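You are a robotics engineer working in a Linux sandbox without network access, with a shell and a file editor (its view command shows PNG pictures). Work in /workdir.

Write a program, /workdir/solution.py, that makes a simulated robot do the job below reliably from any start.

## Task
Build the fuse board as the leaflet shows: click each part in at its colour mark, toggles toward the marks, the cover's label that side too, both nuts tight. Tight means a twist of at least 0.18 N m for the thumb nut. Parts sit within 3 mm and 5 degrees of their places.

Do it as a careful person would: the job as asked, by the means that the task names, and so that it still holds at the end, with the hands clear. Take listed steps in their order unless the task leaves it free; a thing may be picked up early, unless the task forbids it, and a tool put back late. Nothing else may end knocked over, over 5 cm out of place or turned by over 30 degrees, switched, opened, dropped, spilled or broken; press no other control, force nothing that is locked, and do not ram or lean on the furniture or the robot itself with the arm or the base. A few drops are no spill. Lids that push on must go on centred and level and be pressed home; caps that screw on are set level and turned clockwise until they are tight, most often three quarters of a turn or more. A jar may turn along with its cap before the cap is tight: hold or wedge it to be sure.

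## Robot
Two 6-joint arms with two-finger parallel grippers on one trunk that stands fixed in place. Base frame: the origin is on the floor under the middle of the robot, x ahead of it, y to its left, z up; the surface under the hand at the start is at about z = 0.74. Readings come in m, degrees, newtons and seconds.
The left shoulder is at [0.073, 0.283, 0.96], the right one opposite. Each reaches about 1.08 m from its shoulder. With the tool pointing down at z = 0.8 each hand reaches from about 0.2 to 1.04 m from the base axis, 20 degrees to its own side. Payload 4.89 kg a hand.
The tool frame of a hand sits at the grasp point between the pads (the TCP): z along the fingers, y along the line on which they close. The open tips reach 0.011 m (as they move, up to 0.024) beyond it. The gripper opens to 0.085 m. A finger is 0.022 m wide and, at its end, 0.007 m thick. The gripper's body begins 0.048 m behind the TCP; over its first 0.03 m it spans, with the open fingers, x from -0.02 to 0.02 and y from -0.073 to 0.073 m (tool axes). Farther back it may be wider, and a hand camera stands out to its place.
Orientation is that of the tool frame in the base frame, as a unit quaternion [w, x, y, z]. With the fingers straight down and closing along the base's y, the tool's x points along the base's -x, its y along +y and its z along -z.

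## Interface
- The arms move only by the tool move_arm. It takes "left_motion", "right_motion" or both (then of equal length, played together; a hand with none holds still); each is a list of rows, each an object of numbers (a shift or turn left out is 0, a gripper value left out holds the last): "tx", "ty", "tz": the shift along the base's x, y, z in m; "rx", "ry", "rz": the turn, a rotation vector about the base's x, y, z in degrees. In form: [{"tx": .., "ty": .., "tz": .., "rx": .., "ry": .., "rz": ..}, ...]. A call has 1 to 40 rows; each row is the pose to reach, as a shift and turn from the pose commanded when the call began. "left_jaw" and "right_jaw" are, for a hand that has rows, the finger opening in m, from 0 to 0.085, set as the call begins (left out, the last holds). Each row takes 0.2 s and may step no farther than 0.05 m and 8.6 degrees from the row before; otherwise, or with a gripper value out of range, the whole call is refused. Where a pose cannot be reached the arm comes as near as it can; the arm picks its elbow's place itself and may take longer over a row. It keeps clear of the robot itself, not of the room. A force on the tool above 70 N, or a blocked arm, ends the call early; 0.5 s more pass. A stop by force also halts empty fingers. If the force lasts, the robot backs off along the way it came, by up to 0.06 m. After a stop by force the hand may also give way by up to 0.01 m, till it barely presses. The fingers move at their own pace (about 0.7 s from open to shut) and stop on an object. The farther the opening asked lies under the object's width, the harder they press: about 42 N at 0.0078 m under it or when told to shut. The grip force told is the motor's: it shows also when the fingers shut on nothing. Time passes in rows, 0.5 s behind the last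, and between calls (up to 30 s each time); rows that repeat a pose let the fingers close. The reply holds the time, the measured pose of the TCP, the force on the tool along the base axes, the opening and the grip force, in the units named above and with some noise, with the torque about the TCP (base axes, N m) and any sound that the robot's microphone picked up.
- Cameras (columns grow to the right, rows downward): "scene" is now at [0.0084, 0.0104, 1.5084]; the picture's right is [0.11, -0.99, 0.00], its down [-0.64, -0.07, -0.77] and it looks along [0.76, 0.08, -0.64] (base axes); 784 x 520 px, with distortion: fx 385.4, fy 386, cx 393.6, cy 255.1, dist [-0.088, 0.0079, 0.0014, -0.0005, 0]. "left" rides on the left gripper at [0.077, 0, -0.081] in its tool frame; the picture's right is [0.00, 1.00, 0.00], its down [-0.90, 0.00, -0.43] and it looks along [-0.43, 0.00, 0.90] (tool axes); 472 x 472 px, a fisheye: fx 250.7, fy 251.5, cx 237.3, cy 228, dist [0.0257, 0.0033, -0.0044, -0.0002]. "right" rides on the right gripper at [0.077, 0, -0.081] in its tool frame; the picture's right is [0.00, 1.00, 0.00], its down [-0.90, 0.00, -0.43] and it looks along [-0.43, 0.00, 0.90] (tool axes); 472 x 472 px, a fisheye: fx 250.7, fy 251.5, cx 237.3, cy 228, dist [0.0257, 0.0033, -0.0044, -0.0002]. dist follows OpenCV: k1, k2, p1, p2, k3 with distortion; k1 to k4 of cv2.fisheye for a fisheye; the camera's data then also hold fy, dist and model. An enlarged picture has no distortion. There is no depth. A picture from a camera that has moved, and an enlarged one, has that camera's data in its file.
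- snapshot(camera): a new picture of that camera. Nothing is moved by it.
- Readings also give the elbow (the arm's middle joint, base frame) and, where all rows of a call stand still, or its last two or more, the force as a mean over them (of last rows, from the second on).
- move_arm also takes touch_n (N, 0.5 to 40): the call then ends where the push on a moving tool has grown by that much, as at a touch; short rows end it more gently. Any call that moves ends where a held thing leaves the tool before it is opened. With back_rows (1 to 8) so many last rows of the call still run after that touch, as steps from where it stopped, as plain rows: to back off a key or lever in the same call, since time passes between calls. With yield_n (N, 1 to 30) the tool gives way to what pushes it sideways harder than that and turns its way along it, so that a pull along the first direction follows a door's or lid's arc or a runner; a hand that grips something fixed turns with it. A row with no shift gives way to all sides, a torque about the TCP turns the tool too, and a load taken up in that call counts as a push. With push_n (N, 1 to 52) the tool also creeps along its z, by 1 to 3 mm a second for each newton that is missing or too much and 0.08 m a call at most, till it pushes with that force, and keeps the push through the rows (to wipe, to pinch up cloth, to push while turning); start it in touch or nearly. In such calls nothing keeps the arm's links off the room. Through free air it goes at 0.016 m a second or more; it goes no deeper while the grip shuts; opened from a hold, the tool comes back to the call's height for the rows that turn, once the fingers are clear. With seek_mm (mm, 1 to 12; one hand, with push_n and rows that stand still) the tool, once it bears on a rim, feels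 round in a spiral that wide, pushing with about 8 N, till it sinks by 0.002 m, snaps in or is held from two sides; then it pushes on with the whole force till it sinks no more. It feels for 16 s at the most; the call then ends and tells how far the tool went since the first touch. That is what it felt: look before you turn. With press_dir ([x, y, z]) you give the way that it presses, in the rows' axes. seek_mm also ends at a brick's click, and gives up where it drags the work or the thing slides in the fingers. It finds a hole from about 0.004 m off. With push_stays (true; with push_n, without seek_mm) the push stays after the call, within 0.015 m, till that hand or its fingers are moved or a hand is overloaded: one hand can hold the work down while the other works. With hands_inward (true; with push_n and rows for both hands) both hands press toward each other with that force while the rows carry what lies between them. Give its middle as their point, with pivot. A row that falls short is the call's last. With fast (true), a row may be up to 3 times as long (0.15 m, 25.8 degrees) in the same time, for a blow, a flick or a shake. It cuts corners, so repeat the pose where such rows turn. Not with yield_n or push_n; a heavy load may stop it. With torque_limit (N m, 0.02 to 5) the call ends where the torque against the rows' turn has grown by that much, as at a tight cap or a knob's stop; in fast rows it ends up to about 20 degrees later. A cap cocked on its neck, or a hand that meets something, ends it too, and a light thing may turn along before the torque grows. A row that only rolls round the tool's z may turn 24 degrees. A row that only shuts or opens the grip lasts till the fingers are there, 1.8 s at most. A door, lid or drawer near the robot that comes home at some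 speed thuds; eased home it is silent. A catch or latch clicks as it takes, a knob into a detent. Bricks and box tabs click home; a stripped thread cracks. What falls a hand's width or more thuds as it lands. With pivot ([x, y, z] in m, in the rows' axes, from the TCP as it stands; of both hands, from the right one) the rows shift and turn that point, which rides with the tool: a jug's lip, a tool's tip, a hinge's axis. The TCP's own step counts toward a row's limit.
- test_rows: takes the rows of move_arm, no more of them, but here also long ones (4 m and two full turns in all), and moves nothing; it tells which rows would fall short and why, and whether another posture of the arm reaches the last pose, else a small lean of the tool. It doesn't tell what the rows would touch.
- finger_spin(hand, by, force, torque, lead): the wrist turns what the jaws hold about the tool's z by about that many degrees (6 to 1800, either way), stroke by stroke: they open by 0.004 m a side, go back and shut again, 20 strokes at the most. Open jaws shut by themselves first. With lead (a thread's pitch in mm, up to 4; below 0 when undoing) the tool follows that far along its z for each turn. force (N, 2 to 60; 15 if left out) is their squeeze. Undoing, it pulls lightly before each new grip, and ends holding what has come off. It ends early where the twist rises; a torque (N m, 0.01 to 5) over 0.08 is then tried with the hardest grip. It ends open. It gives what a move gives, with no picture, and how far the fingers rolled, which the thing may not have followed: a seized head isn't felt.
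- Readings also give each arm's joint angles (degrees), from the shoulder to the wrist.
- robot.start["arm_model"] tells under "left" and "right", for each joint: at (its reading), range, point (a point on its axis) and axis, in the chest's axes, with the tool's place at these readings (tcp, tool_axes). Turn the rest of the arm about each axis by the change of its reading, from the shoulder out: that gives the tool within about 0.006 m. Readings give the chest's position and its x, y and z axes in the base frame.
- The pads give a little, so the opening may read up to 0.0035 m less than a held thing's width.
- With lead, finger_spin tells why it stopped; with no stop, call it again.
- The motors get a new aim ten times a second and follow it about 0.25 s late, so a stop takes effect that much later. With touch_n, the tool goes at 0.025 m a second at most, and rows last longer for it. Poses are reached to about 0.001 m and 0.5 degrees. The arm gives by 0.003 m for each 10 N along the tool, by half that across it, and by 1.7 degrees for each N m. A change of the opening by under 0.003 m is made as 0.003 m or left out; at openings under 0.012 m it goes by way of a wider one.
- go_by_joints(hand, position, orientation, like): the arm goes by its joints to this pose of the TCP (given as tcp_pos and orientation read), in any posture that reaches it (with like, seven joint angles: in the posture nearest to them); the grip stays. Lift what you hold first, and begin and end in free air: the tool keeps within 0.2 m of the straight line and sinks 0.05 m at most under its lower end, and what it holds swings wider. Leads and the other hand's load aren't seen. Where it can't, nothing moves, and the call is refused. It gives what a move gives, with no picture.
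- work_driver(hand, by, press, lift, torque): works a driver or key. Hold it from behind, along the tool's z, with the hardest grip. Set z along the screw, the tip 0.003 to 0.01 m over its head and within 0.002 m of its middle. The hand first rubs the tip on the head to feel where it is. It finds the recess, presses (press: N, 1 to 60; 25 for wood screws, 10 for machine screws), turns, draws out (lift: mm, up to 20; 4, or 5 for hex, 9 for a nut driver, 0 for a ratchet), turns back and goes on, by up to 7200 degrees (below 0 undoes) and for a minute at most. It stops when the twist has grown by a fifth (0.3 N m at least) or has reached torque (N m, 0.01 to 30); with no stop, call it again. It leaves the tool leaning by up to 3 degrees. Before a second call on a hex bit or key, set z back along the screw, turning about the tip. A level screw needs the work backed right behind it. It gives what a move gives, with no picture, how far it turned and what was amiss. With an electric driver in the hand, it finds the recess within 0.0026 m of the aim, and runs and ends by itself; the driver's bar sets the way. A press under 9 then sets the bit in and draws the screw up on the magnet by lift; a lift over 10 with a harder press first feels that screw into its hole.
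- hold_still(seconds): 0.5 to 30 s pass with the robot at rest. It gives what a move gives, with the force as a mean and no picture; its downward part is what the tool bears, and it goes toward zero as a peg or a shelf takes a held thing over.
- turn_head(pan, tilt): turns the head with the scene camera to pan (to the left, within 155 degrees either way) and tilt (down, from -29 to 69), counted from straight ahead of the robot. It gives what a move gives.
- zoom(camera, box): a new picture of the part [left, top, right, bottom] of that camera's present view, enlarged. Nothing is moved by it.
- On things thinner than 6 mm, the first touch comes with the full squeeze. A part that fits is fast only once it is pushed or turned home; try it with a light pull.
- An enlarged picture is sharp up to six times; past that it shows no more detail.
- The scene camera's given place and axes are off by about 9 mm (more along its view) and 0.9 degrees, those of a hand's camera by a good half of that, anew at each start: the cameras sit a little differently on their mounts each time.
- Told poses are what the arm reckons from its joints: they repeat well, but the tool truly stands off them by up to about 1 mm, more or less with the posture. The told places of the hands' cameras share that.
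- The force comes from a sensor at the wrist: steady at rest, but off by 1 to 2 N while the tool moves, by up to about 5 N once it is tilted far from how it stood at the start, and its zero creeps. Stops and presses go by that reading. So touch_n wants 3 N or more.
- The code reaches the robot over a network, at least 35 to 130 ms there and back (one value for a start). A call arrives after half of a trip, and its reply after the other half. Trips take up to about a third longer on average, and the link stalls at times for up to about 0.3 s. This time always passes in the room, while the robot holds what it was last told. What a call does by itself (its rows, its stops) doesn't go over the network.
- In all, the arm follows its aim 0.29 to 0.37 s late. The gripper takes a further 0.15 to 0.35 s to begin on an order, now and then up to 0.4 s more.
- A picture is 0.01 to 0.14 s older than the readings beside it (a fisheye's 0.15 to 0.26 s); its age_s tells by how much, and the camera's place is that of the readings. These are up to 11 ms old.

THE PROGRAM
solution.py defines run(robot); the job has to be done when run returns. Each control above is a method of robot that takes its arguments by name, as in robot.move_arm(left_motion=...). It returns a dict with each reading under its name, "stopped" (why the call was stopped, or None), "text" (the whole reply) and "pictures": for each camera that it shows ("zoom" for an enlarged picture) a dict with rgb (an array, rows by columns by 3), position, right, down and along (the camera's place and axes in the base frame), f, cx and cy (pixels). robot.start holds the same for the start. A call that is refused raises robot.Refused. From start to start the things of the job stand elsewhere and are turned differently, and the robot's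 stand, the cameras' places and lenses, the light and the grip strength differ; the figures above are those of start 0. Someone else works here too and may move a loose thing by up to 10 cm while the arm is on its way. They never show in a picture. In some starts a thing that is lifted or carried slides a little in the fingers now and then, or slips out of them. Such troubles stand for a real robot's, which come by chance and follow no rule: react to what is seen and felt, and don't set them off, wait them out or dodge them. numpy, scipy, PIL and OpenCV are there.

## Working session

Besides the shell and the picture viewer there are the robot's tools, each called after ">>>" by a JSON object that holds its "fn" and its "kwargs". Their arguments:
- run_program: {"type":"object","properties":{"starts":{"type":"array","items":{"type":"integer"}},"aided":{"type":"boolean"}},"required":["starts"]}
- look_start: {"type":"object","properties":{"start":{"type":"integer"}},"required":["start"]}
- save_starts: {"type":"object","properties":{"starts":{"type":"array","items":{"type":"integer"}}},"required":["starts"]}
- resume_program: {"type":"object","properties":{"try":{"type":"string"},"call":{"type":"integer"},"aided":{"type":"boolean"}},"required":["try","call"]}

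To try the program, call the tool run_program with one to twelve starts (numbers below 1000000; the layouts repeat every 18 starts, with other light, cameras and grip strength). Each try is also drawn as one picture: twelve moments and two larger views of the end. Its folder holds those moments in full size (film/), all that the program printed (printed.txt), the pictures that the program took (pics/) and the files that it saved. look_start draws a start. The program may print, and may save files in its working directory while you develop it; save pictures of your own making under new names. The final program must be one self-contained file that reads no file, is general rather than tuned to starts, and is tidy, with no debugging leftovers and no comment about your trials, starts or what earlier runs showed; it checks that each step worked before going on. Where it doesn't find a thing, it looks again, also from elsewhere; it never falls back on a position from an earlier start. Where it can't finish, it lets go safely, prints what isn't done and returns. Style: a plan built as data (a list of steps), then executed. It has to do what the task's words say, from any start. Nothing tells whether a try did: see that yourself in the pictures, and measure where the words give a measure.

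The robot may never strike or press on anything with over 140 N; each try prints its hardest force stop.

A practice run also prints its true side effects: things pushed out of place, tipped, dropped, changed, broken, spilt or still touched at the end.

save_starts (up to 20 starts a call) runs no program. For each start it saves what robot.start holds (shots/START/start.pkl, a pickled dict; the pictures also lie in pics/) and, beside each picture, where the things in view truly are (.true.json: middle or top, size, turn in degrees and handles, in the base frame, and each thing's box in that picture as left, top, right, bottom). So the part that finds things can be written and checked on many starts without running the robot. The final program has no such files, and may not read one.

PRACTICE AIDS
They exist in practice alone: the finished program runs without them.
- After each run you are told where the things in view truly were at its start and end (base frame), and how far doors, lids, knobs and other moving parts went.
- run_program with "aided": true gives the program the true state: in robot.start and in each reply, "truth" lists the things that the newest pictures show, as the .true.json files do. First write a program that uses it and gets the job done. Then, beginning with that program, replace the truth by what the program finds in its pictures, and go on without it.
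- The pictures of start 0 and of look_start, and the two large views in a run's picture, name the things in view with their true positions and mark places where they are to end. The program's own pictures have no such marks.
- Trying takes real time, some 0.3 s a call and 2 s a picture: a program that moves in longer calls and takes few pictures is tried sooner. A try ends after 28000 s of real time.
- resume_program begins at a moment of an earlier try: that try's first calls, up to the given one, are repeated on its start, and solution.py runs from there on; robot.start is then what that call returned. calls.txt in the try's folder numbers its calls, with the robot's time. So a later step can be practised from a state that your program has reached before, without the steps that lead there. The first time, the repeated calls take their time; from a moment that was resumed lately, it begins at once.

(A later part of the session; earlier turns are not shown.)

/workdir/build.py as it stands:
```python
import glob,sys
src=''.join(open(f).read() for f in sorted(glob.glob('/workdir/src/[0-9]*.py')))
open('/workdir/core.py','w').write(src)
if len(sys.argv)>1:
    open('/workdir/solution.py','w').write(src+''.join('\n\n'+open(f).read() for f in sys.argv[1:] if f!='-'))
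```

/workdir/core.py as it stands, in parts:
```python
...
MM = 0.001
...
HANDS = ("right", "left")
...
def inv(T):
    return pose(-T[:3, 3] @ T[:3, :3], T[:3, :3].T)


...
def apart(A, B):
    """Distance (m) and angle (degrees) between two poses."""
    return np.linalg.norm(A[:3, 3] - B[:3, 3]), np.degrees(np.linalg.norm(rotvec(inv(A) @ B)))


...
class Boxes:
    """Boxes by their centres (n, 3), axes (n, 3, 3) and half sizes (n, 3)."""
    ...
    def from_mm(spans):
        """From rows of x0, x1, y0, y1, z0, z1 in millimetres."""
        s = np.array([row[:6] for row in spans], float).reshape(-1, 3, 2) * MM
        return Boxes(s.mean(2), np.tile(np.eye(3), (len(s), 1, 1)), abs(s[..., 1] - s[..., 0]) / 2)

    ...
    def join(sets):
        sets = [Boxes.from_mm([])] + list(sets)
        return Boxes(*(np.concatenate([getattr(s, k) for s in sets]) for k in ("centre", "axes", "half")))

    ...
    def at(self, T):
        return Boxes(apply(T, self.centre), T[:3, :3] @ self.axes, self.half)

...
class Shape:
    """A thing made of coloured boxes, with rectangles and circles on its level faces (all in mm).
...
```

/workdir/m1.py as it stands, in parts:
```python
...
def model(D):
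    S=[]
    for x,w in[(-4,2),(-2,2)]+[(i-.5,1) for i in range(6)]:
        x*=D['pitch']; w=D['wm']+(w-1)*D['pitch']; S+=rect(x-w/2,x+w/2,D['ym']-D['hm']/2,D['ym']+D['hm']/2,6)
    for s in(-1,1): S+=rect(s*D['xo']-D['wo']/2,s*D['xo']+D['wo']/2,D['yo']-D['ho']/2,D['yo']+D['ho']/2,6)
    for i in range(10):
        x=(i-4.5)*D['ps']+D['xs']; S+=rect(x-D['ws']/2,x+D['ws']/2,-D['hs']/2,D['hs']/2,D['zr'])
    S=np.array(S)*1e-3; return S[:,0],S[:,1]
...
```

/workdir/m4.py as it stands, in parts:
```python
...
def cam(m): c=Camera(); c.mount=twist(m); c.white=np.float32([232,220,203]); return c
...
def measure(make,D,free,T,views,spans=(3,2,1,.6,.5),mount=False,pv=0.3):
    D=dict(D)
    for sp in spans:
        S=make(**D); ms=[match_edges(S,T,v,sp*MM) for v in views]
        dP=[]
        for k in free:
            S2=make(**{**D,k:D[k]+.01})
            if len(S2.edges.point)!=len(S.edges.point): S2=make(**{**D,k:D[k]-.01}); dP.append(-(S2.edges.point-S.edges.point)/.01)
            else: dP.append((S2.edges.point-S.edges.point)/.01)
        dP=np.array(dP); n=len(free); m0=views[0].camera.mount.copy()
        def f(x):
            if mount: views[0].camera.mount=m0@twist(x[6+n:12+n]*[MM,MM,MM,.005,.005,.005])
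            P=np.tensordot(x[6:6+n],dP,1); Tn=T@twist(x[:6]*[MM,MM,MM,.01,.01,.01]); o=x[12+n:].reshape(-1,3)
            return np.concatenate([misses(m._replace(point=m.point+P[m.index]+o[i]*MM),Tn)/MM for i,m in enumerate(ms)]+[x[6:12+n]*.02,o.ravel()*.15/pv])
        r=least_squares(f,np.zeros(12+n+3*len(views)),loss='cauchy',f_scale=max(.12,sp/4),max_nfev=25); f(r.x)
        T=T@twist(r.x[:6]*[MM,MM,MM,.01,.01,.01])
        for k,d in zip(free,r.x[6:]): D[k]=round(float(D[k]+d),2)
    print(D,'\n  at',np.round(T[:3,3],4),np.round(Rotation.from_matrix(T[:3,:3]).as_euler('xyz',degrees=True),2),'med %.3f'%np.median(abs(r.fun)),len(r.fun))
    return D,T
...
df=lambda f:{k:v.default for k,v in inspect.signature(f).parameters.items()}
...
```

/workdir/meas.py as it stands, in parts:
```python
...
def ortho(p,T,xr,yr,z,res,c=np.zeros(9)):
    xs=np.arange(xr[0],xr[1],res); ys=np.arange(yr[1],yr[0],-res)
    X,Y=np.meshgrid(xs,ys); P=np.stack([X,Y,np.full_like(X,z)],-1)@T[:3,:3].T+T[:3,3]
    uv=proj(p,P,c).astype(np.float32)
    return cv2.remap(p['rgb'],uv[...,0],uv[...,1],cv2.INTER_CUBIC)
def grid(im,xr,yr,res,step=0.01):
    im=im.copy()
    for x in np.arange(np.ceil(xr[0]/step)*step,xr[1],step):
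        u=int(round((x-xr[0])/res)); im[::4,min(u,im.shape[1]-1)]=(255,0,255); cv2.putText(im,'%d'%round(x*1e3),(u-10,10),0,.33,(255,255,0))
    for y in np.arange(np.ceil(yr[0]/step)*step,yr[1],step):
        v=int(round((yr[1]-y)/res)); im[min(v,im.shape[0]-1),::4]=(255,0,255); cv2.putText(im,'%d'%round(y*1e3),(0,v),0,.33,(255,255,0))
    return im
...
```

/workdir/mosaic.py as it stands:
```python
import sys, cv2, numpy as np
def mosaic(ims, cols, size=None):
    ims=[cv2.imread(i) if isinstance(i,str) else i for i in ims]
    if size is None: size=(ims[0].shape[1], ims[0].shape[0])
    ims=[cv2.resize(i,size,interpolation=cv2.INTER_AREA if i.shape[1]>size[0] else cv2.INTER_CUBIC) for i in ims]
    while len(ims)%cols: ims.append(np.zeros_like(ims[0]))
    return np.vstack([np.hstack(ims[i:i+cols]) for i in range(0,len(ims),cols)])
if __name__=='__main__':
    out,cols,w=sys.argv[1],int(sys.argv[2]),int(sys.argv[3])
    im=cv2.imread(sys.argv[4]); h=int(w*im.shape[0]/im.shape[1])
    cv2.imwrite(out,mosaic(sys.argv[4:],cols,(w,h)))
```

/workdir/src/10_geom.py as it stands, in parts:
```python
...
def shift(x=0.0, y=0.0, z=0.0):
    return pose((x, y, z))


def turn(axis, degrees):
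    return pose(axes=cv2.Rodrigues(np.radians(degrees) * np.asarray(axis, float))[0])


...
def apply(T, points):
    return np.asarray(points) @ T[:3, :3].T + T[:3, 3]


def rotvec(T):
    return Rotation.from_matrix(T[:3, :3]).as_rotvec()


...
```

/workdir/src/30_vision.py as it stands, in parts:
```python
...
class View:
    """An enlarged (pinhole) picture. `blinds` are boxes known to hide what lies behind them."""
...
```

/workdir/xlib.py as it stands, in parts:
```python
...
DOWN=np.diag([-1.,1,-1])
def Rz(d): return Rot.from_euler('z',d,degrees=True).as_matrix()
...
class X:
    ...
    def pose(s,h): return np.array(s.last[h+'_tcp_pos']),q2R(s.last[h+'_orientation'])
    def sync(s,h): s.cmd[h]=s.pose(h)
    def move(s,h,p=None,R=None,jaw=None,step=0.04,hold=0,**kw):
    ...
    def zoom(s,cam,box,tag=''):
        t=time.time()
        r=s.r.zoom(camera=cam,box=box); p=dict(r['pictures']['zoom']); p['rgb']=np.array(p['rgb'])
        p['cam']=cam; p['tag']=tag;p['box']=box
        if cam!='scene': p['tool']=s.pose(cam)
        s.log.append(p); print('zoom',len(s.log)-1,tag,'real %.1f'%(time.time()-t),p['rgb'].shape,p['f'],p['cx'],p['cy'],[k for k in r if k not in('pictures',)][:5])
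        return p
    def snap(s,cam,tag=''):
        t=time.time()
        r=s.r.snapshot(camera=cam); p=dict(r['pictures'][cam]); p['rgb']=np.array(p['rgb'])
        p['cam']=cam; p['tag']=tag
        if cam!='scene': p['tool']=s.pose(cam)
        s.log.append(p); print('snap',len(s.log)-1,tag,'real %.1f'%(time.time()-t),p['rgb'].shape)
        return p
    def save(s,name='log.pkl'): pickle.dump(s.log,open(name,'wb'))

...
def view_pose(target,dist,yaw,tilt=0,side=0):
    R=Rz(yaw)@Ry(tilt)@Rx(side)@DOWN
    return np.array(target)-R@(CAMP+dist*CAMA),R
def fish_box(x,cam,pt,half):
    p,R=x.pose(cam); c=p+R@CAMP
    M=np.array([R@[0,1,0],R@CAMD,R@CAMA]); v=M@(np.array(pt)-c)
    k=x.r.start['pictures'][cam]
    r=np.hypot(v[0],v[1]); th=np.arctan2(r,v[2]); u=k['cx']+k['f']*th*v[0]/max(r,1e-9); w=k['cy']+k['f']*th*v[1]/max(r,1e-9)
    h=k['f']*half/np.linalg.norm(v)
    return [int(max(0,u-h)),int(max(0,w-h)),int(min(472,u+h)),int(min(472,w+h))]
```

View /workdir/v/a.png

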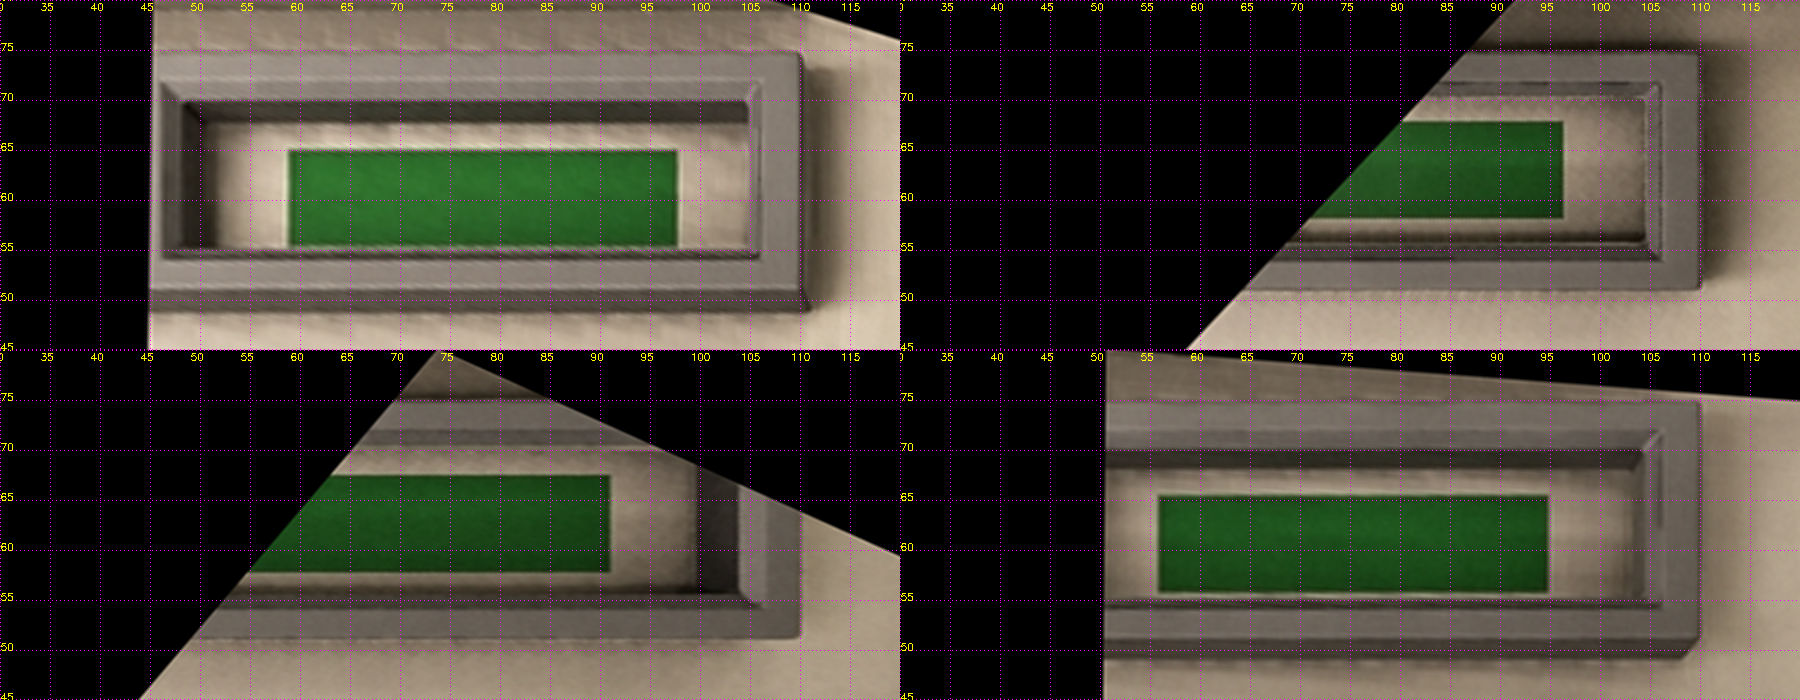

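View /workdir/v/b.png

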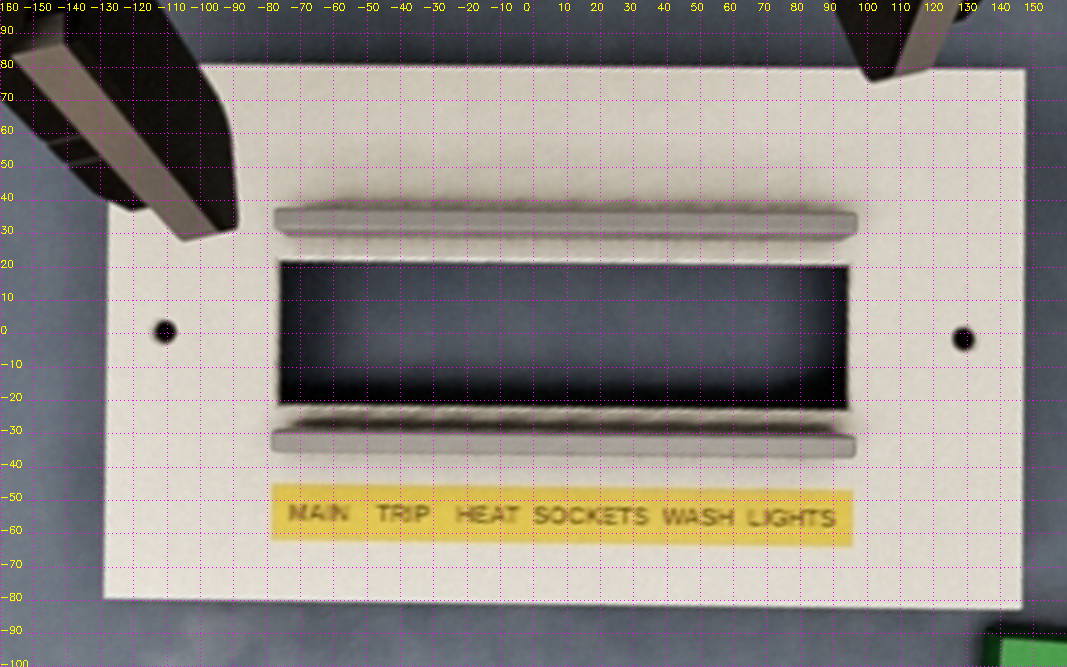

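```bash
cd /workdir; sed -i 's/dP=np.array(dP); n=len(free)/dP=np.array(dP).reshape(-1,*S.edges.point.shape); n=len(free)/' m4.py; sed -i '5,8d' m6.py; python3 m6.py
cat > solution.py <<'E'
import sys; sys.path.insert(0,'/workdir')
from xlib import *
def run(robot):
    x=X(robot)
    B=np.array([0.77,0.05,0.75])
    x.move('right',[0.5,-0.45,1.05])
    for yaw,tilt,dist in((0,0,.27),(0,-25,.27),(-90,0,.27),(-90,-25,.3),(60,0,.25),(-130,-10,.25)):
        p,R=view_pose(B,dist,yaw,tilt)
        x.move('left',p,R,hold=3); x.sync('left')
        x.zoom('left',fish_box(x,'left',B,0.12),'board')
    x.move('left',[0.55,0.3,1.05],DOWN)
    for box in([300,120,500,260],[0,0,784,520]): x.zoom('scene',box,'scene')
    G=np.array([0.55,-0.12,0.97])
    p,R=view_pose(G,0.33,-90,-55); x.move('left',p,R,hold=2)
    x.move('right',[0.55,-0.12,0.93],Rz(90)@DOWN,hold=2)
    for j in(0.085,0.06,0.045,0.025,0.0):
        x.move('right',jaw=j,hold=8)
        p=x.zoom('left',fish_box(x,'left',G,0.09),'grip'); p['other']=x.pose('right'); p['open']=x.last['right_opening']
        p=x.zoom('right',[100,150,372,422],'own'); p['open']=x.last['right_opening']
    x.move('right',None,DOWN,jaw=0.05,hold=5)
    for P,h in((G,.09),(G+[0,0,.1],.2)):
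        p=x.zoom('left',fish_box(x,'left',P,h),'grip'); p['other']=x.pose('right'); p['open']=x.last['right_opening']
    x.move('right',None,Rz(-90)@DOWN,hold=5)
    p=x.zoom('left',fish_box(x,'left',G+[0,0,.1],.2),'grip'); p['other']=x.pose('right'); p['open']=x.last['right_opening']
    x.save(); print(' '*3000)
E
```

```text
{'top': 45, 'rx': 145, 'ry': 85, 'wx': 91, 'wy': 23.5, 'ri': 30.5, 'ro': 36.5, 'rl': 90, 'rz': 59, 'hx': 127, 'hr': 4, 'l0': -67, 'l1': -49, 'lx': 92} 
  at [0.8159 0.4    0.7362] [  -0.11   -0.11 -102.88] med 0.444 2767
{'top': 42.41, 'rx': 145, 'ry': 85.11, 'wx': 89.85, 'wy': 22.82, 'ri': 30.33, 'ro': 36.68, 'rl': 87.5, 'rz': 57.53, 'hx': 126.13, 'hr': 3.27, 'l0': -65.78, 'l1': -47.96, 'lx': 91.8} 
  at [0.8156 0.4002 0.7405] [   0.09   -0.02 -103.15] med 0.112 5811
[ 0.0064751  -0.00050731 -0.00615911] [ 0.00092999  0.0087692  -0.0057437 ]
```

>>> {"fn": "run_program", "kwargs": {"starts": [0]}}

```text
start 0: the program ran to its end; ended at 56 s after 38 calls; force stops 0; side effects: none; picture: runs/005_start0/film.png
truly, at the start (base frame, m): fuse board cover middle [0.817, 0.399, 0.769], turned -103.0 degrees; main switch middle [0.925, -0.013, 0.758], turned -56.0 degrees; trip switch middle [0.885, -0.409, 0.758], turned 57.0 degrees; yellow breaker middle [0.919, -0.131, 0.749], turned -169.0 degrees; black breaker middle [0.703, -0.459, 0.749], turned -164.0 degrees; black breaker middle [0.55, -0.288, 0.749], turned -144.0 degrees; yellow breaker middle [0.687, -0.257, 0.749], turned -144.0 degrees; green breaker middle [1.028, -0.231, 0.749], turned 89.0 degrees; green breaker middle [0.618, -0.084, 0.749], turned -138.0 degrees; end stop middle [0.586, -0.165, 0.745], turned 130.0 degrees; thumb nut middle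 [0.599, 0.352, 0.748], turned -37.0 degrees; end stop middle [0.586, 0.055, 0.745], turned 107.0 degrees; thumb nut middle [0.582, 0.151, 0.748], turned 35.0 degrees; neutral bar middle [0.912, 0.134, 0.747], turned 145.0 degrees; neutral bar middle [0.73, -0.157, 0.747], turned -134.0 degrees; earth bar middle [0.661, 0.25, 0.747], turned -107.0 degrees
truly, at the end (base frame, m): fuse board cover middle [0.817, 0.399, 0.769], turned -103.0 degrees; main switch middle [0.925, -0.013, 0.758], turned -56.0 degrees; trip switch middle [0.885, -0.409, 0.758], turned 57.0 degrees; yellow breaker middle [0.919, -0.131, 0.749], turned -169.0 degrees; black breaker middle [0.703, -0.459, 0.749], turned -164.0 degrees; black breaker middle [0.55, -0.288, 0.749], turned -144.0 degrees; yellow breaker middle [0.687, -0.257, 0.749], turned -144.0 degrees; green breaker middle [1.028, -0.231, 0.749], turned 89.0 degrees; green breaker middle [0.618, -0.084, 0.749], turned -138.0 degrees; end stop middle [0.586, -0.165, 0.745], turned 130.0 degrees; thumb nut middle [0.599, 0.352, 0.748], turned -37.0 degrees; end stop middle [0.586, 0.055, 0.745], turned 107.0 degrees; thumb nut middle [0.582, 0.151, 0.748], turned 35.0 degrees; neutral bar middle [0.912, 0.134, 0.747], turned 145.0 degrees; neutral bar middle [0.73, -0.157, 0.747], turned -134.0 degrees; earth bar middle [0.661, 0.25, 0.747], turned -107.0 degrees
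```

```bash
cd /workdir; grep ^move runs/005_start0/printed.txt | cut -c1-125 | tail -12; cat > m7.py <<'E'
from m4 import *
import meas
exec(open('m5.py').read().split('Bd=')[0])
L2=pickle.load(open('runs/005_start0/log.pkl','rb'))
D=df(board); D.update(rimz=13.6,railx=108,postx=127,postz=55,studz=70,my=63,hy=63,px=76,hx=110,hw=12,hz=10.5,pl=28.5,pw=7.6)
Lc=cam([0.0064,-.0005,-.006,.001,.0088,-.0057]); v=[View(p,Lc) for p in L2 if p['tag']=='board']
T=shift(.7706,.0495,.7404)@turn(Z,-90.1)
measure(board,D,[],T,v,spans=(3,2,1.2,1,.6,.5),mount=True,pv=.1); print(Lc.mount[:3,3],rotvec(Lc.mount))
c=np.r_[Lc.mount[:3,3],rotvec(Lc.mount),0,0,-.4]
G=[p for p in L2 if p['tag']=='grip']; ims=[]
for i,p in enumerate(G[:6]):
    T=pose(*p['other']); T=T@pose(axes=np.array([[0,0,1],[-1,0,0],[0,-1,0]]).T if 0 else (np.array([[0,1,0],[0,0,-1],[-1,0,0]]).T if i<5 else np.array([[1,0,0],[0,0,-1],[0,1,0]]).T))
    eye=apply(inv(T),p['position']); print(p['open'],eye)
    im=meas.ortho(p,T,(-.09,.09),(-.035,.125),np.sign(eye[2])*(.011 if i<5 else .03),.0003,c); im=(255*(im/255)**.55).astype(np.uint8)
    ims.append(meas.grid(im,(-.09,.09),(-.035,.125),.0003)[...,::-1])
cv2.imwrite('v/a.png',mosaic(ims,3))
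cv2.imwrite('v/b.png',mosaic([(255*(p['rgb'][...,::-1]/255)**.6).astype(np.uint8) for p in G[6:]+[p for p in L2 if p['tag']=='own'][2::2]],4))
E
python3 m7.py
```

```text
move left n 19 real 2.2 t 17.9 at [0.7545 0.0237 0.8944] err [-0.2  0.3 -0.2] 0.19 F [-0.5, 1.0, 0.4] open 0.0851 None []
move left n 22 real 1.6 t 21.4 at [0.7851 0.0653 0.8903] err [-20.5 -27.1   3.2] 69.32 F [-1.0, -0.1, 0.3] open 0.0851 None [
move left n 21 real 2.1 t 26.3 at [0.5502 0.3005 1.0499] err [ 0.2  0.5 -0.1] 0.28 F [-0.3, 0.2, -0.3] open 0.0851 None []
move left n 13 real 1.9 t 30.1 at [0.5503 0.0954 1.0406] err [ 0.3  0.4 -0.4] 0.20 F [-0.2, 0.6, -0.2] open 0.0851 None []
move right n 12 real 1.7 t 33.5 at [ 0.5498 -0.12    0.9296] err [-0.2  0.  -0.4] 0.11 F [-0.1, 0.2, 0.0] open 0.0851 None []
move right n 1 real 1.4 t 36.0 at [ 0.5498 -0.1202  0.9297] err [-0.2 -0.2 -0.3] 0.11 F [-0.4, 0.2, 0.0] open 0.0851 None []
move right n 1 real 1.4 t 39.1 at [ 0.5498 -0.1201  0.9297] err [-0.2 -0.1 -0.3] 0.11 F [0.1, -0.1, -0.3] open 0.0605 None []
move right n 1 real 1.6 t 42.1 at [ 0.5498 -0.1201  0.9297] err [-0.2 -0.1 -0.3] 0.11 F [0.0, 0.0, 0.3] open 0.0451 None []
move right n 1 real 1.6 t 45.0 at [ 0.5498 -0.1201  0.9297] err [-0.2 -0.1 -0.3] 0.11 F [0.2, 0.0, 0.0] open 0.0253 None []
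move right n 1 real 1.3 t 48.0 at [ 0.5498 -0.1201  0.9297] err [-0.2 -0.1 -0.3] 0.11 F [-0.4, 0.2, 0.0] open 0.0 None []
move right n 12 real 2.0 t 52.1 at [ 0.5502 -0.1201  0.9296] err [ 0.2 -0.1 -0.4] 0.20 F [0.0, 0.0, 0.3] open 0.0499 None []
move right n 12 real 2.1 t 56.3 at [ 0.5502 -0.12    0.9296] err [ 0.2  0.  -0.4] 0.00 F [-0.1, -0.2, 0.6] open 0.0499 None [
{'rimz': 13.6, 'rx': 145, 'ry': 85, 'rt': 3, 'railx': 108, 'raily': 17.5, 'railz': 14, 'hy': 63, 'hw': 12, 'hx': 110, 'hz': 10.5, 'px': 76, 'pl': 28.5, 'pw': 7.6, 'postx': 127, 'postz': 55, 'postr': 7, 'studz': 70, 'studr': 2.5, 'my': 63, 'mw': 5, 'ml': 20} 
  at [0.7689 0.0505 0.7398] [  0.03  -0.03 -89.95] med 0.094 3743
[ 0.00663374 -0.00033866 -0.00694933] [ 0.00068941  0.00791196 -0.0033339 ]
0.0851 [0.00123305 0.09383574 0.32713305]
0.0605 [0.00123305 0.09383588 0.32703305]
0.0451 [0.00123305 0.09383588 0.32703305]
0.0253 [0.00123305 0.09383588 0.32703305]
0.0 [0.00123305 0.09383588 0.32703305]
0.0499 [0.00065786 0.09374817 0.32709031]
```

View /workdir/v/a.png

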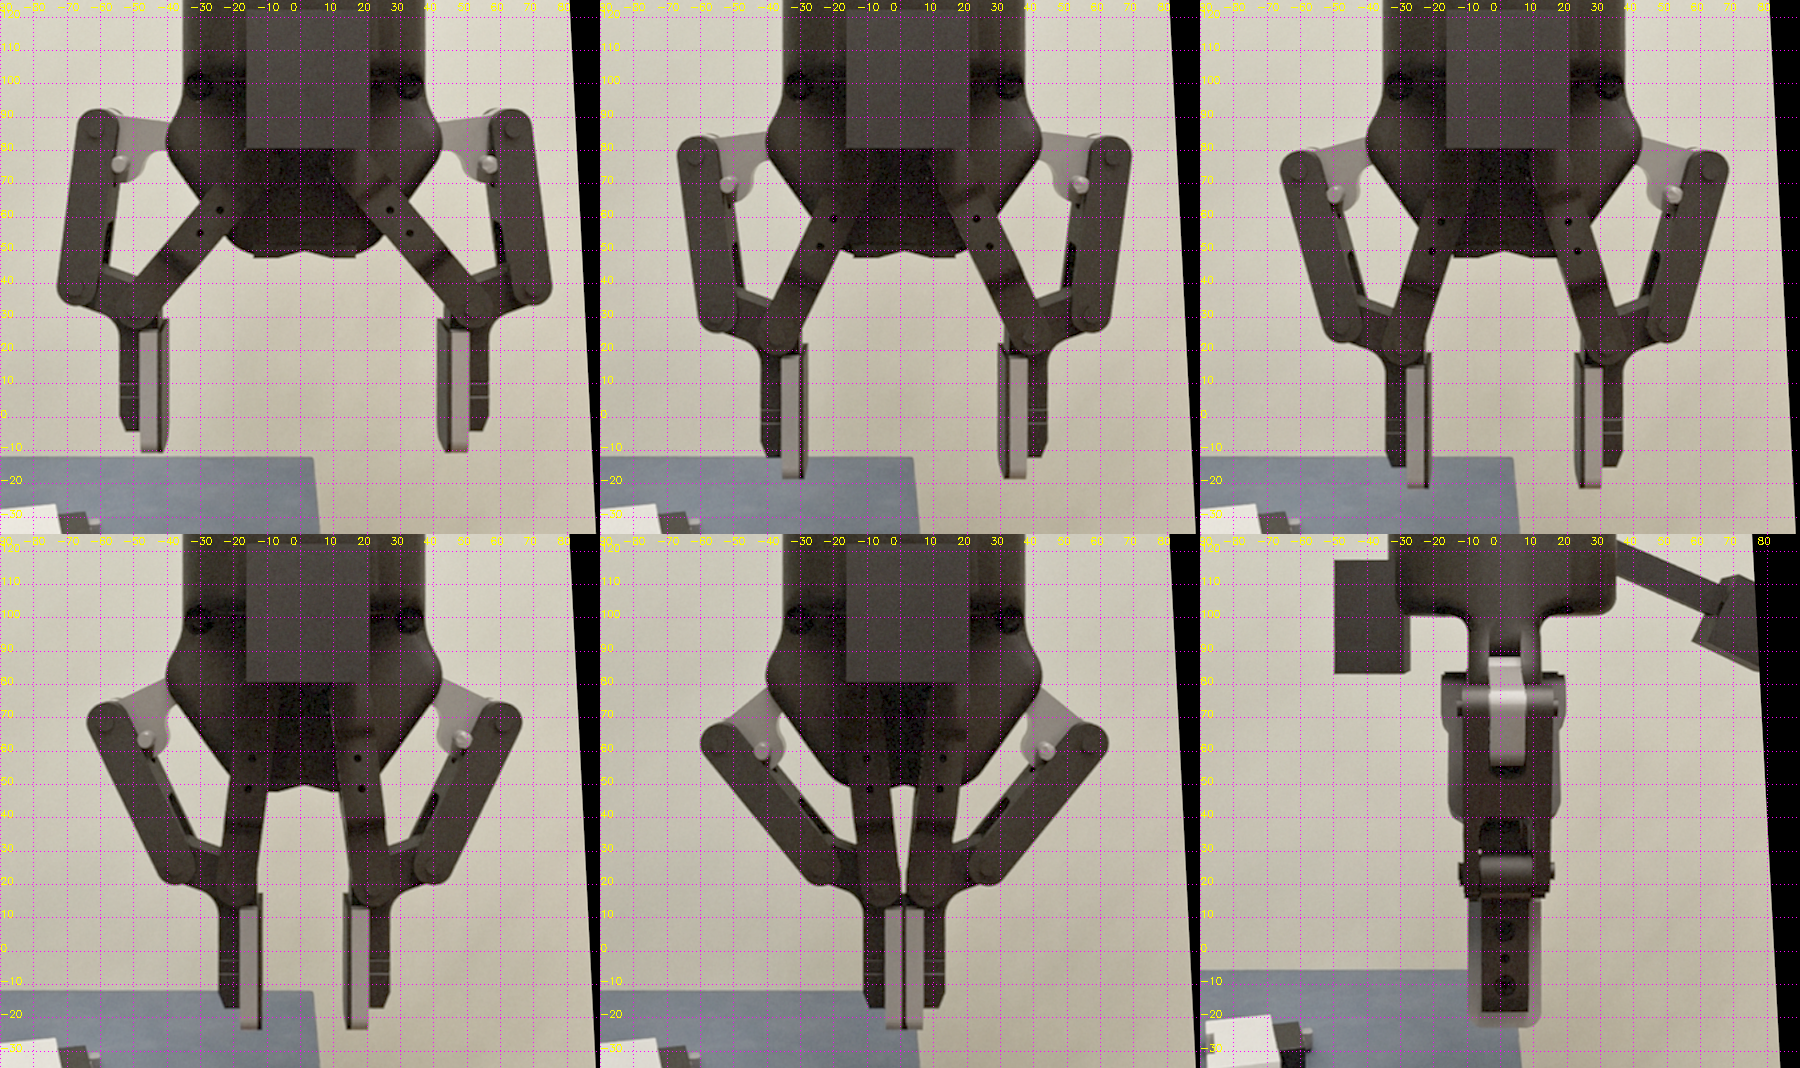

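View /workdir/v/b.png

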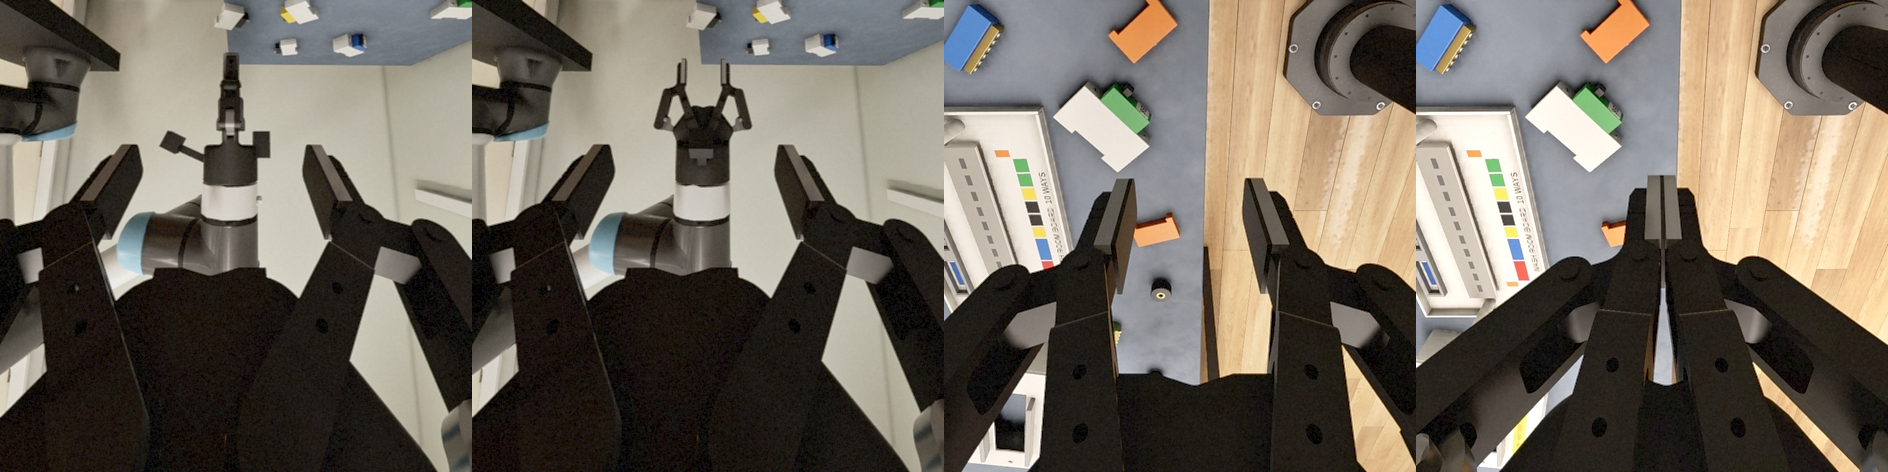

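```bash
cd /workdir/src; cat > 25_parts.py <<'E'


# ---------------------------------------------------------------- the board and its parts
# Board frame: origin on the table under the rail's middle, x along the rail, the marks toward -y, z up.
# A part's frame has its origin under its middle, and the board's axes once it is in place.

FLOOR, RAIL_TOP, NOTCH, POCKET_Y, STUD_X, POST_TOP, STUD_TOP, COVER_TOP = 4, 14, 5, 63, 127, 55, 70, 43
POCKET_MARKS = [(-76, BLUE), (0, BLUE), (76, GREEN)]
RAIL_MARKS = [(-72, 34, RED), (-36, 34, BLUE), (-9, 16, YELLOW), (9, 16, BLACK), (27, 16, BLACK),
              (45, 16, YELLOW), (63, 16, GREEN), (81, 16, GREEN)]
STOP_MARKS = (-95.2, 95.2)


def board_shape():
    rim = [(-145, 145, y, y + 3, FLOOR, 13.7, WHITE) for y in (-85, 82)]
    rim += [(x, x + 3, -82, 82, FLOOR, 13.7, WHITE) for x in (-145, 142)]
    plate = [(-145, 145, -85, 85, 0, FLOOR, WHITE)]
    rail = [(-108, 108, -17.4, 17.4, FLOOR, RAIL_TOP, GREY)]
    holder = [(-110, 110, POCKET_Y + y, POCKET_Y + y + 4.4, FLOOR, 10.5, GREY) for y in (-12, 7.6)]
    holder += [(x0, x1, POCKET_Y - 7.6, POCKET_Y + 7.6, FLOOR, 10.5, GREY)
               for x0, x1 in ((-110, -104.6), (-47.4, -28.6), (28.6, 47.4), (104.6, 110))]
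    posts = [(x - r, x + r, -r, r, z0, z1, WHITE) for x in (-STUD_X, STUD_X)
             for r, z0, z1 in ((7, FLOOR, POST_TOP), (3, POST_TOP, STUD_TOP))]
    marks = [(x - w / 2, x + w / 2, -58, -44, FLOOR, colour) for x, w, colour in RAIL_MARKS]
    marks += [(x - 4, x + 4, -42, -28, FLOOR, ORANGE) for x in STOP_MARKS]
    marks += [(x - 20, x + 20, POCKET_Y - 5, POCKET_Y + 5, FLOOR, colour) for x, colour in POCKET_MARKS]
    slots = [(x - 6, x + 6, -2.6, 2.6, RAIL_TOP, GREY) for x in range(-90, 91, 20)]
    return Shape(rim + plate + rail + holder + posts, marks + slots, sharp=4, rounding=0.3, spacing=4)


def rail_part(width, length, height, colour):
    w, n = width / 2, length / 2
    return [(-w, w, -n, n, NOTCH, height, colour),
            (-w, w, -n, -17.9, 0, NOTCH, colour), (-w, w, 17.9, n, 0, NOTCH, colour)]


def breaker_shape(width, colour):
    w = width / 2
    nose = (-w, w, -22.45, 22.45, 43.6, 62, colour)
    toggle = (3 - w, w - 3, -14.8, -7.2, 62, 69.7, GREY if colour == BLACK else BLACK)
    return Shape(rail_part(width, 80, 43.6, WHITE) + [nose, toggle], [(1 - w, w - 1, 6, 20, 62, WHITE)])


def bar_shape(colour):
    return Shape([(-28, 28, -7, 7, 0, 20, colour), (-25, 25, -4.5, 4.5, 20, 26.8, YELLOW)], spacing=2)


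def cover_shape():
    plate = [(-145, 145, y0, y1, 0, COVER_TOP, WHITE) for y0, y1 in ((-85, -23), (23, 85))]
    plate += [(x0, x1, -23, 23, 0, COVER_TOP, WHITE) for x0, x1 in ((-145, -90.5), (90.5, 145))]
    ribs = [(-88, 88, y, y + 6.5, COVER_TOP, 58, GREY) for y in (-36.75, 30.25)]
    holes = [(x, 0, COVER_TOP, 4, 1, BLACK) for x in (-STUD_X, STUD_X)]
    return Shape(plate + ribs, [(-92, 92, -66, -48, COVER_TOP, YELLOW)], holes, rounding=0.4, spacing=5)


def nut_shape():
    body = [(-a, a, -b, b, 0, 16, BLACK) for a, b in ((12, 4), (4, 12), (9, 9))]
    circles = [(0, 0, z, r, facing, colour) for z, facing in ((16, 1), (0, -1))
               for r, colour in ((12.5, BLACK), (5, YELLOW), (3.3, BLACK))]
    return Shape(body, circles=circles, sharp=0)


BOARD = board_shape()
E
cat > 40_arm.py <<'E'


# ---------------------------------------------------------------- the arms

DOWN = pose(axes=np.diag([-1.0, 1.0, -1.0]))
HAND_CAMERA = pose((0.077, 0, -0.081), np.array([(0, 1, 0), (-0.9024, 0, -0.4308), (-0.4308, 0, 0.9024)]).T)
WIDEST = 0.085


def tip_reach(opening):
    """How far the finger tips reach beyond the TCP: the fingers swing on links."""
    return np.sqrt(0.05715 ** 2 - (opening / 2 - 0.005) ** 2) - 0.0328


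def gripper_boxes(opening):
    """The gripper in its tool frame; the first two boxes are the pads."""
    g, tip = opening / 2 / MM, tip_reach(opening) / MM
    finger = [(11, g, g + 7, tip - 37.5, tip), (7, g + 7, g + 13.5, tip - 37.5, tip - 6),
              (15, g, g + 31, tip - 60, tip - 37.5), (19.5, g / 2, g + 12, -84, tip - 55),
              (14, g + 12, max(g + 33, 66), -93, tip - 55)]
    spans = [(-x, x, s * y0, s * y1, z0, z1) for x, y0, y1, z0, z1 in finger for s in (-1, 1)]
    return Boxes.from_mm(spans + [(-20, 20, -42, 42, -100, -48), (-38, 38, -38, 38, -190, -100),
                                  (-53, -28, -19, 19, -118, -81), (35, 97, -17, 17, -125, -75)])


class Arm:
    """Kinematics of one arm, elbow up. Joints: pan, shoulder, elbow and the three of the wrist."""

    def __init__(self, model, chest):
        point, axis = np.array(model["point"]), np.array(model["axis"])
        self.side = np.sign(axis[0][2])
        self.base = point[0] + chest
        self.upper, self.fore = (np.linalg.norm(np.cross(point[b] - point[a], axis[1])) for a, b in ((1, 3), (3, 4)))
        self.aside = (point[5] - point[0]) @ axis[1]
        self.wrist = abs((point[6] - point[5]) @ axis[5])
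        self.tool = abs((np.array(model["tcp"]) - point[5]) @ axis[6])
        self.limits = np.delete(np.array(model["range"]), 2, 0) + (2, -2)
        self.limits[2, 0] = 14          # short of a straight elbow
        self.limits[4] = 25, 155        # and of the wrist's dead points

    def _frames(self, q):
        pan = shift(*self.base) @ turn(Z, self.side * q[0])
        upper = pan @ turn(Y, q[1])
        fore = upper @ shift(z=self.upper) @ turn(Y, q[2])
        wrist = fore @ shift(z=self.fore) @ turn(Y, -q[3])
        tool = (wrist @ shift(self.wrist, self.aside) @ turn(X, -self.side * (q[4] - 90))
                @ turn(Z, -self.side * q[5]) @ DOWN @ shift(z=self.tool))
        return upper, fore, wrist, tool

    def tool_pose(self, q):
        return self._frames(q)[3]

    def joints(self, T):
        """The joint angles that put the tool at T, or None."""
        x, y, z = T[:3, 3] - self.tool * T[:3, 2] - self.base
        if np.hypot(x, y) < abs(self.aside) + 0.1:
            return None
        pan = np.arctan2(y, x) - np.arcsin(self.aside / np.hypot(x, y))
        M = (turn(Z, -np.degrees(pan)) @ T @ DOWN)[:3, :3]
        pitch, lean, roll = np.arctan2(M[0, 2], M[2, 2]), np.arcsin(np.clip(-M[1, 2], -1, 1)), np.arctan2(M[1, 0], M[1, 1])
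        out = x * np.cos(pan) + y * np.sin(pan) - self.wrist * np.cos(pitch)
        up = z + self.wrist * np.sin(pitch)
        cosine = (out ** 2 + up ** 2 - self.upper ** 2 - self.fore ** 2) / (2 * self.upper * self.fore)
        if abs(cosine) > 1:
            return None
        elbow = np.arccos(cosine)
        shoulder = np.arctan2(out, up) - np.arctan2(self.fore * np.sin(elbow), self.upper + self.fore * cosine)
        q = np.degrees([self.side * pan, shoulder, elbow, shoulder + elbow - pitch,
                        np.pi / 2 - self.side * lean, -self.side * roll])
        return q if ((q > self.limits[:, 0]) & (q < self.limits[:, 1])).all() else None

    def links(self, q):
        """Boxes round the arm's links, from the wrist inward."""
        upper, fore, wrist, tool = self._frames(q)
        s, aside = self.side, self.aside / MM
        return Boxes.join([
            Boxes.from_mm([(-40, 40, -40, 40, -self.tool / MM - 58, -190)]).at(tool),
            Boxes.from_mm([(-58, self.wrist / MM, aside - 40, aside + 40, -40, 40),
                           (-42, 42, -50 * s, aside, -42, 42)]).at(wrist),
            Boxes.from_mm([(-45, 45, -38 * s, 52 * s, 0, self.fore / MM)]).at(fore),
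            Boxes.from_mm([(-60, 60, 0, 210 * s, -60, self.upper / MM + 60)]).at(upper)])
E
cd ..; python3 build.py; python3 - <<'E'
from core import *
import pickle
for s in (0,3,10):
  st=pickle.load(open(f'shots/{s}/start.pkl','rb'))
  for h in HANDS:
    a=Arm(st['arm_model'][h],np.array(st['chest position'])); q=st[h+'_orientation']
    T=pose(st[h+'_tcp_pos'],Rotation.from_quat(q[1:]+q[:1]).as_matrix()); j=a.joints(T)
    print(np.round(j,1),st[h+'_joint angles'],np.round(apart(a.tool_pose(j),T),5),np.round([a.upper,a.fore,a.aside,a.wrist,a.tool],4))
E
cat > solution.py <<'E'
import sys; sys.path.insert(0,'/workdir')
from xlib import *
def run(robot):
    x=X(robot)
    x.move('right',[0.45,-0.36,1.27],step=.049); x.move('left',[0.45,0.36,1.27],step=.049,hold=2)
    x.snap('scene','full')
    x.zoom('scene',[0,0,784,520],'wide')
    for cx in(190,392,594):
        for cy in(200,340):
            x.zoom('scene',[cx-125,cy-83,cx+125,cy+83],'tile')
    x.save(); print(' '*3000)
E
```

```text
[ 12.7   5.5 102.2 107.7  90.   12.7] [12.7, 5.5, 0.0, 102.2, 107.8, 90.0, 12.8] [0. 0.] [0.425  0.3919 0.134  0.1001 0.2421]
[ -5.3  15.6  96.9 112.5  90.   -5.3] [-5.3, 15.7, 0.0, 96.9, 112.6, 90.0, -5.3] [0. 0.] [ 0.4249  0.392  -0.134   0.1     0.2421]
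[  8.9  15.6  92.  107.6  90.    8.9] [8.9, 15.6, 0.0, 92.0, 107.6, 90.0, 8.9] [0. 0.] [0.425 0.392 0.134 0.1   0.242]
[  6.3   7.4 101.2 108.6  90.    6.3] [6.3, 7.4, 0.0, 101.2, 108.6, 90.0, 6.3] [0. 0.] [ 0.425   0.392  -0.134   0.1001  0.242 ]
[-22.4   6.7  92.9  99.7  90.  -22.6] [-22.5, 6.7, 0.0, 93.0, 99.8, 89.9, -22.5] [0. 0.] [0.425  0.3919 0.134  0.1    0.242 ]
[19.6 11.  87.3 98.3 90.  19.6] [19.6, 11.0, 0.0, 87.4, 98.3, 90.0, 19.6] [0. 0.] [ 0.425   0.392  -0.134   0.1     0.2421]
```

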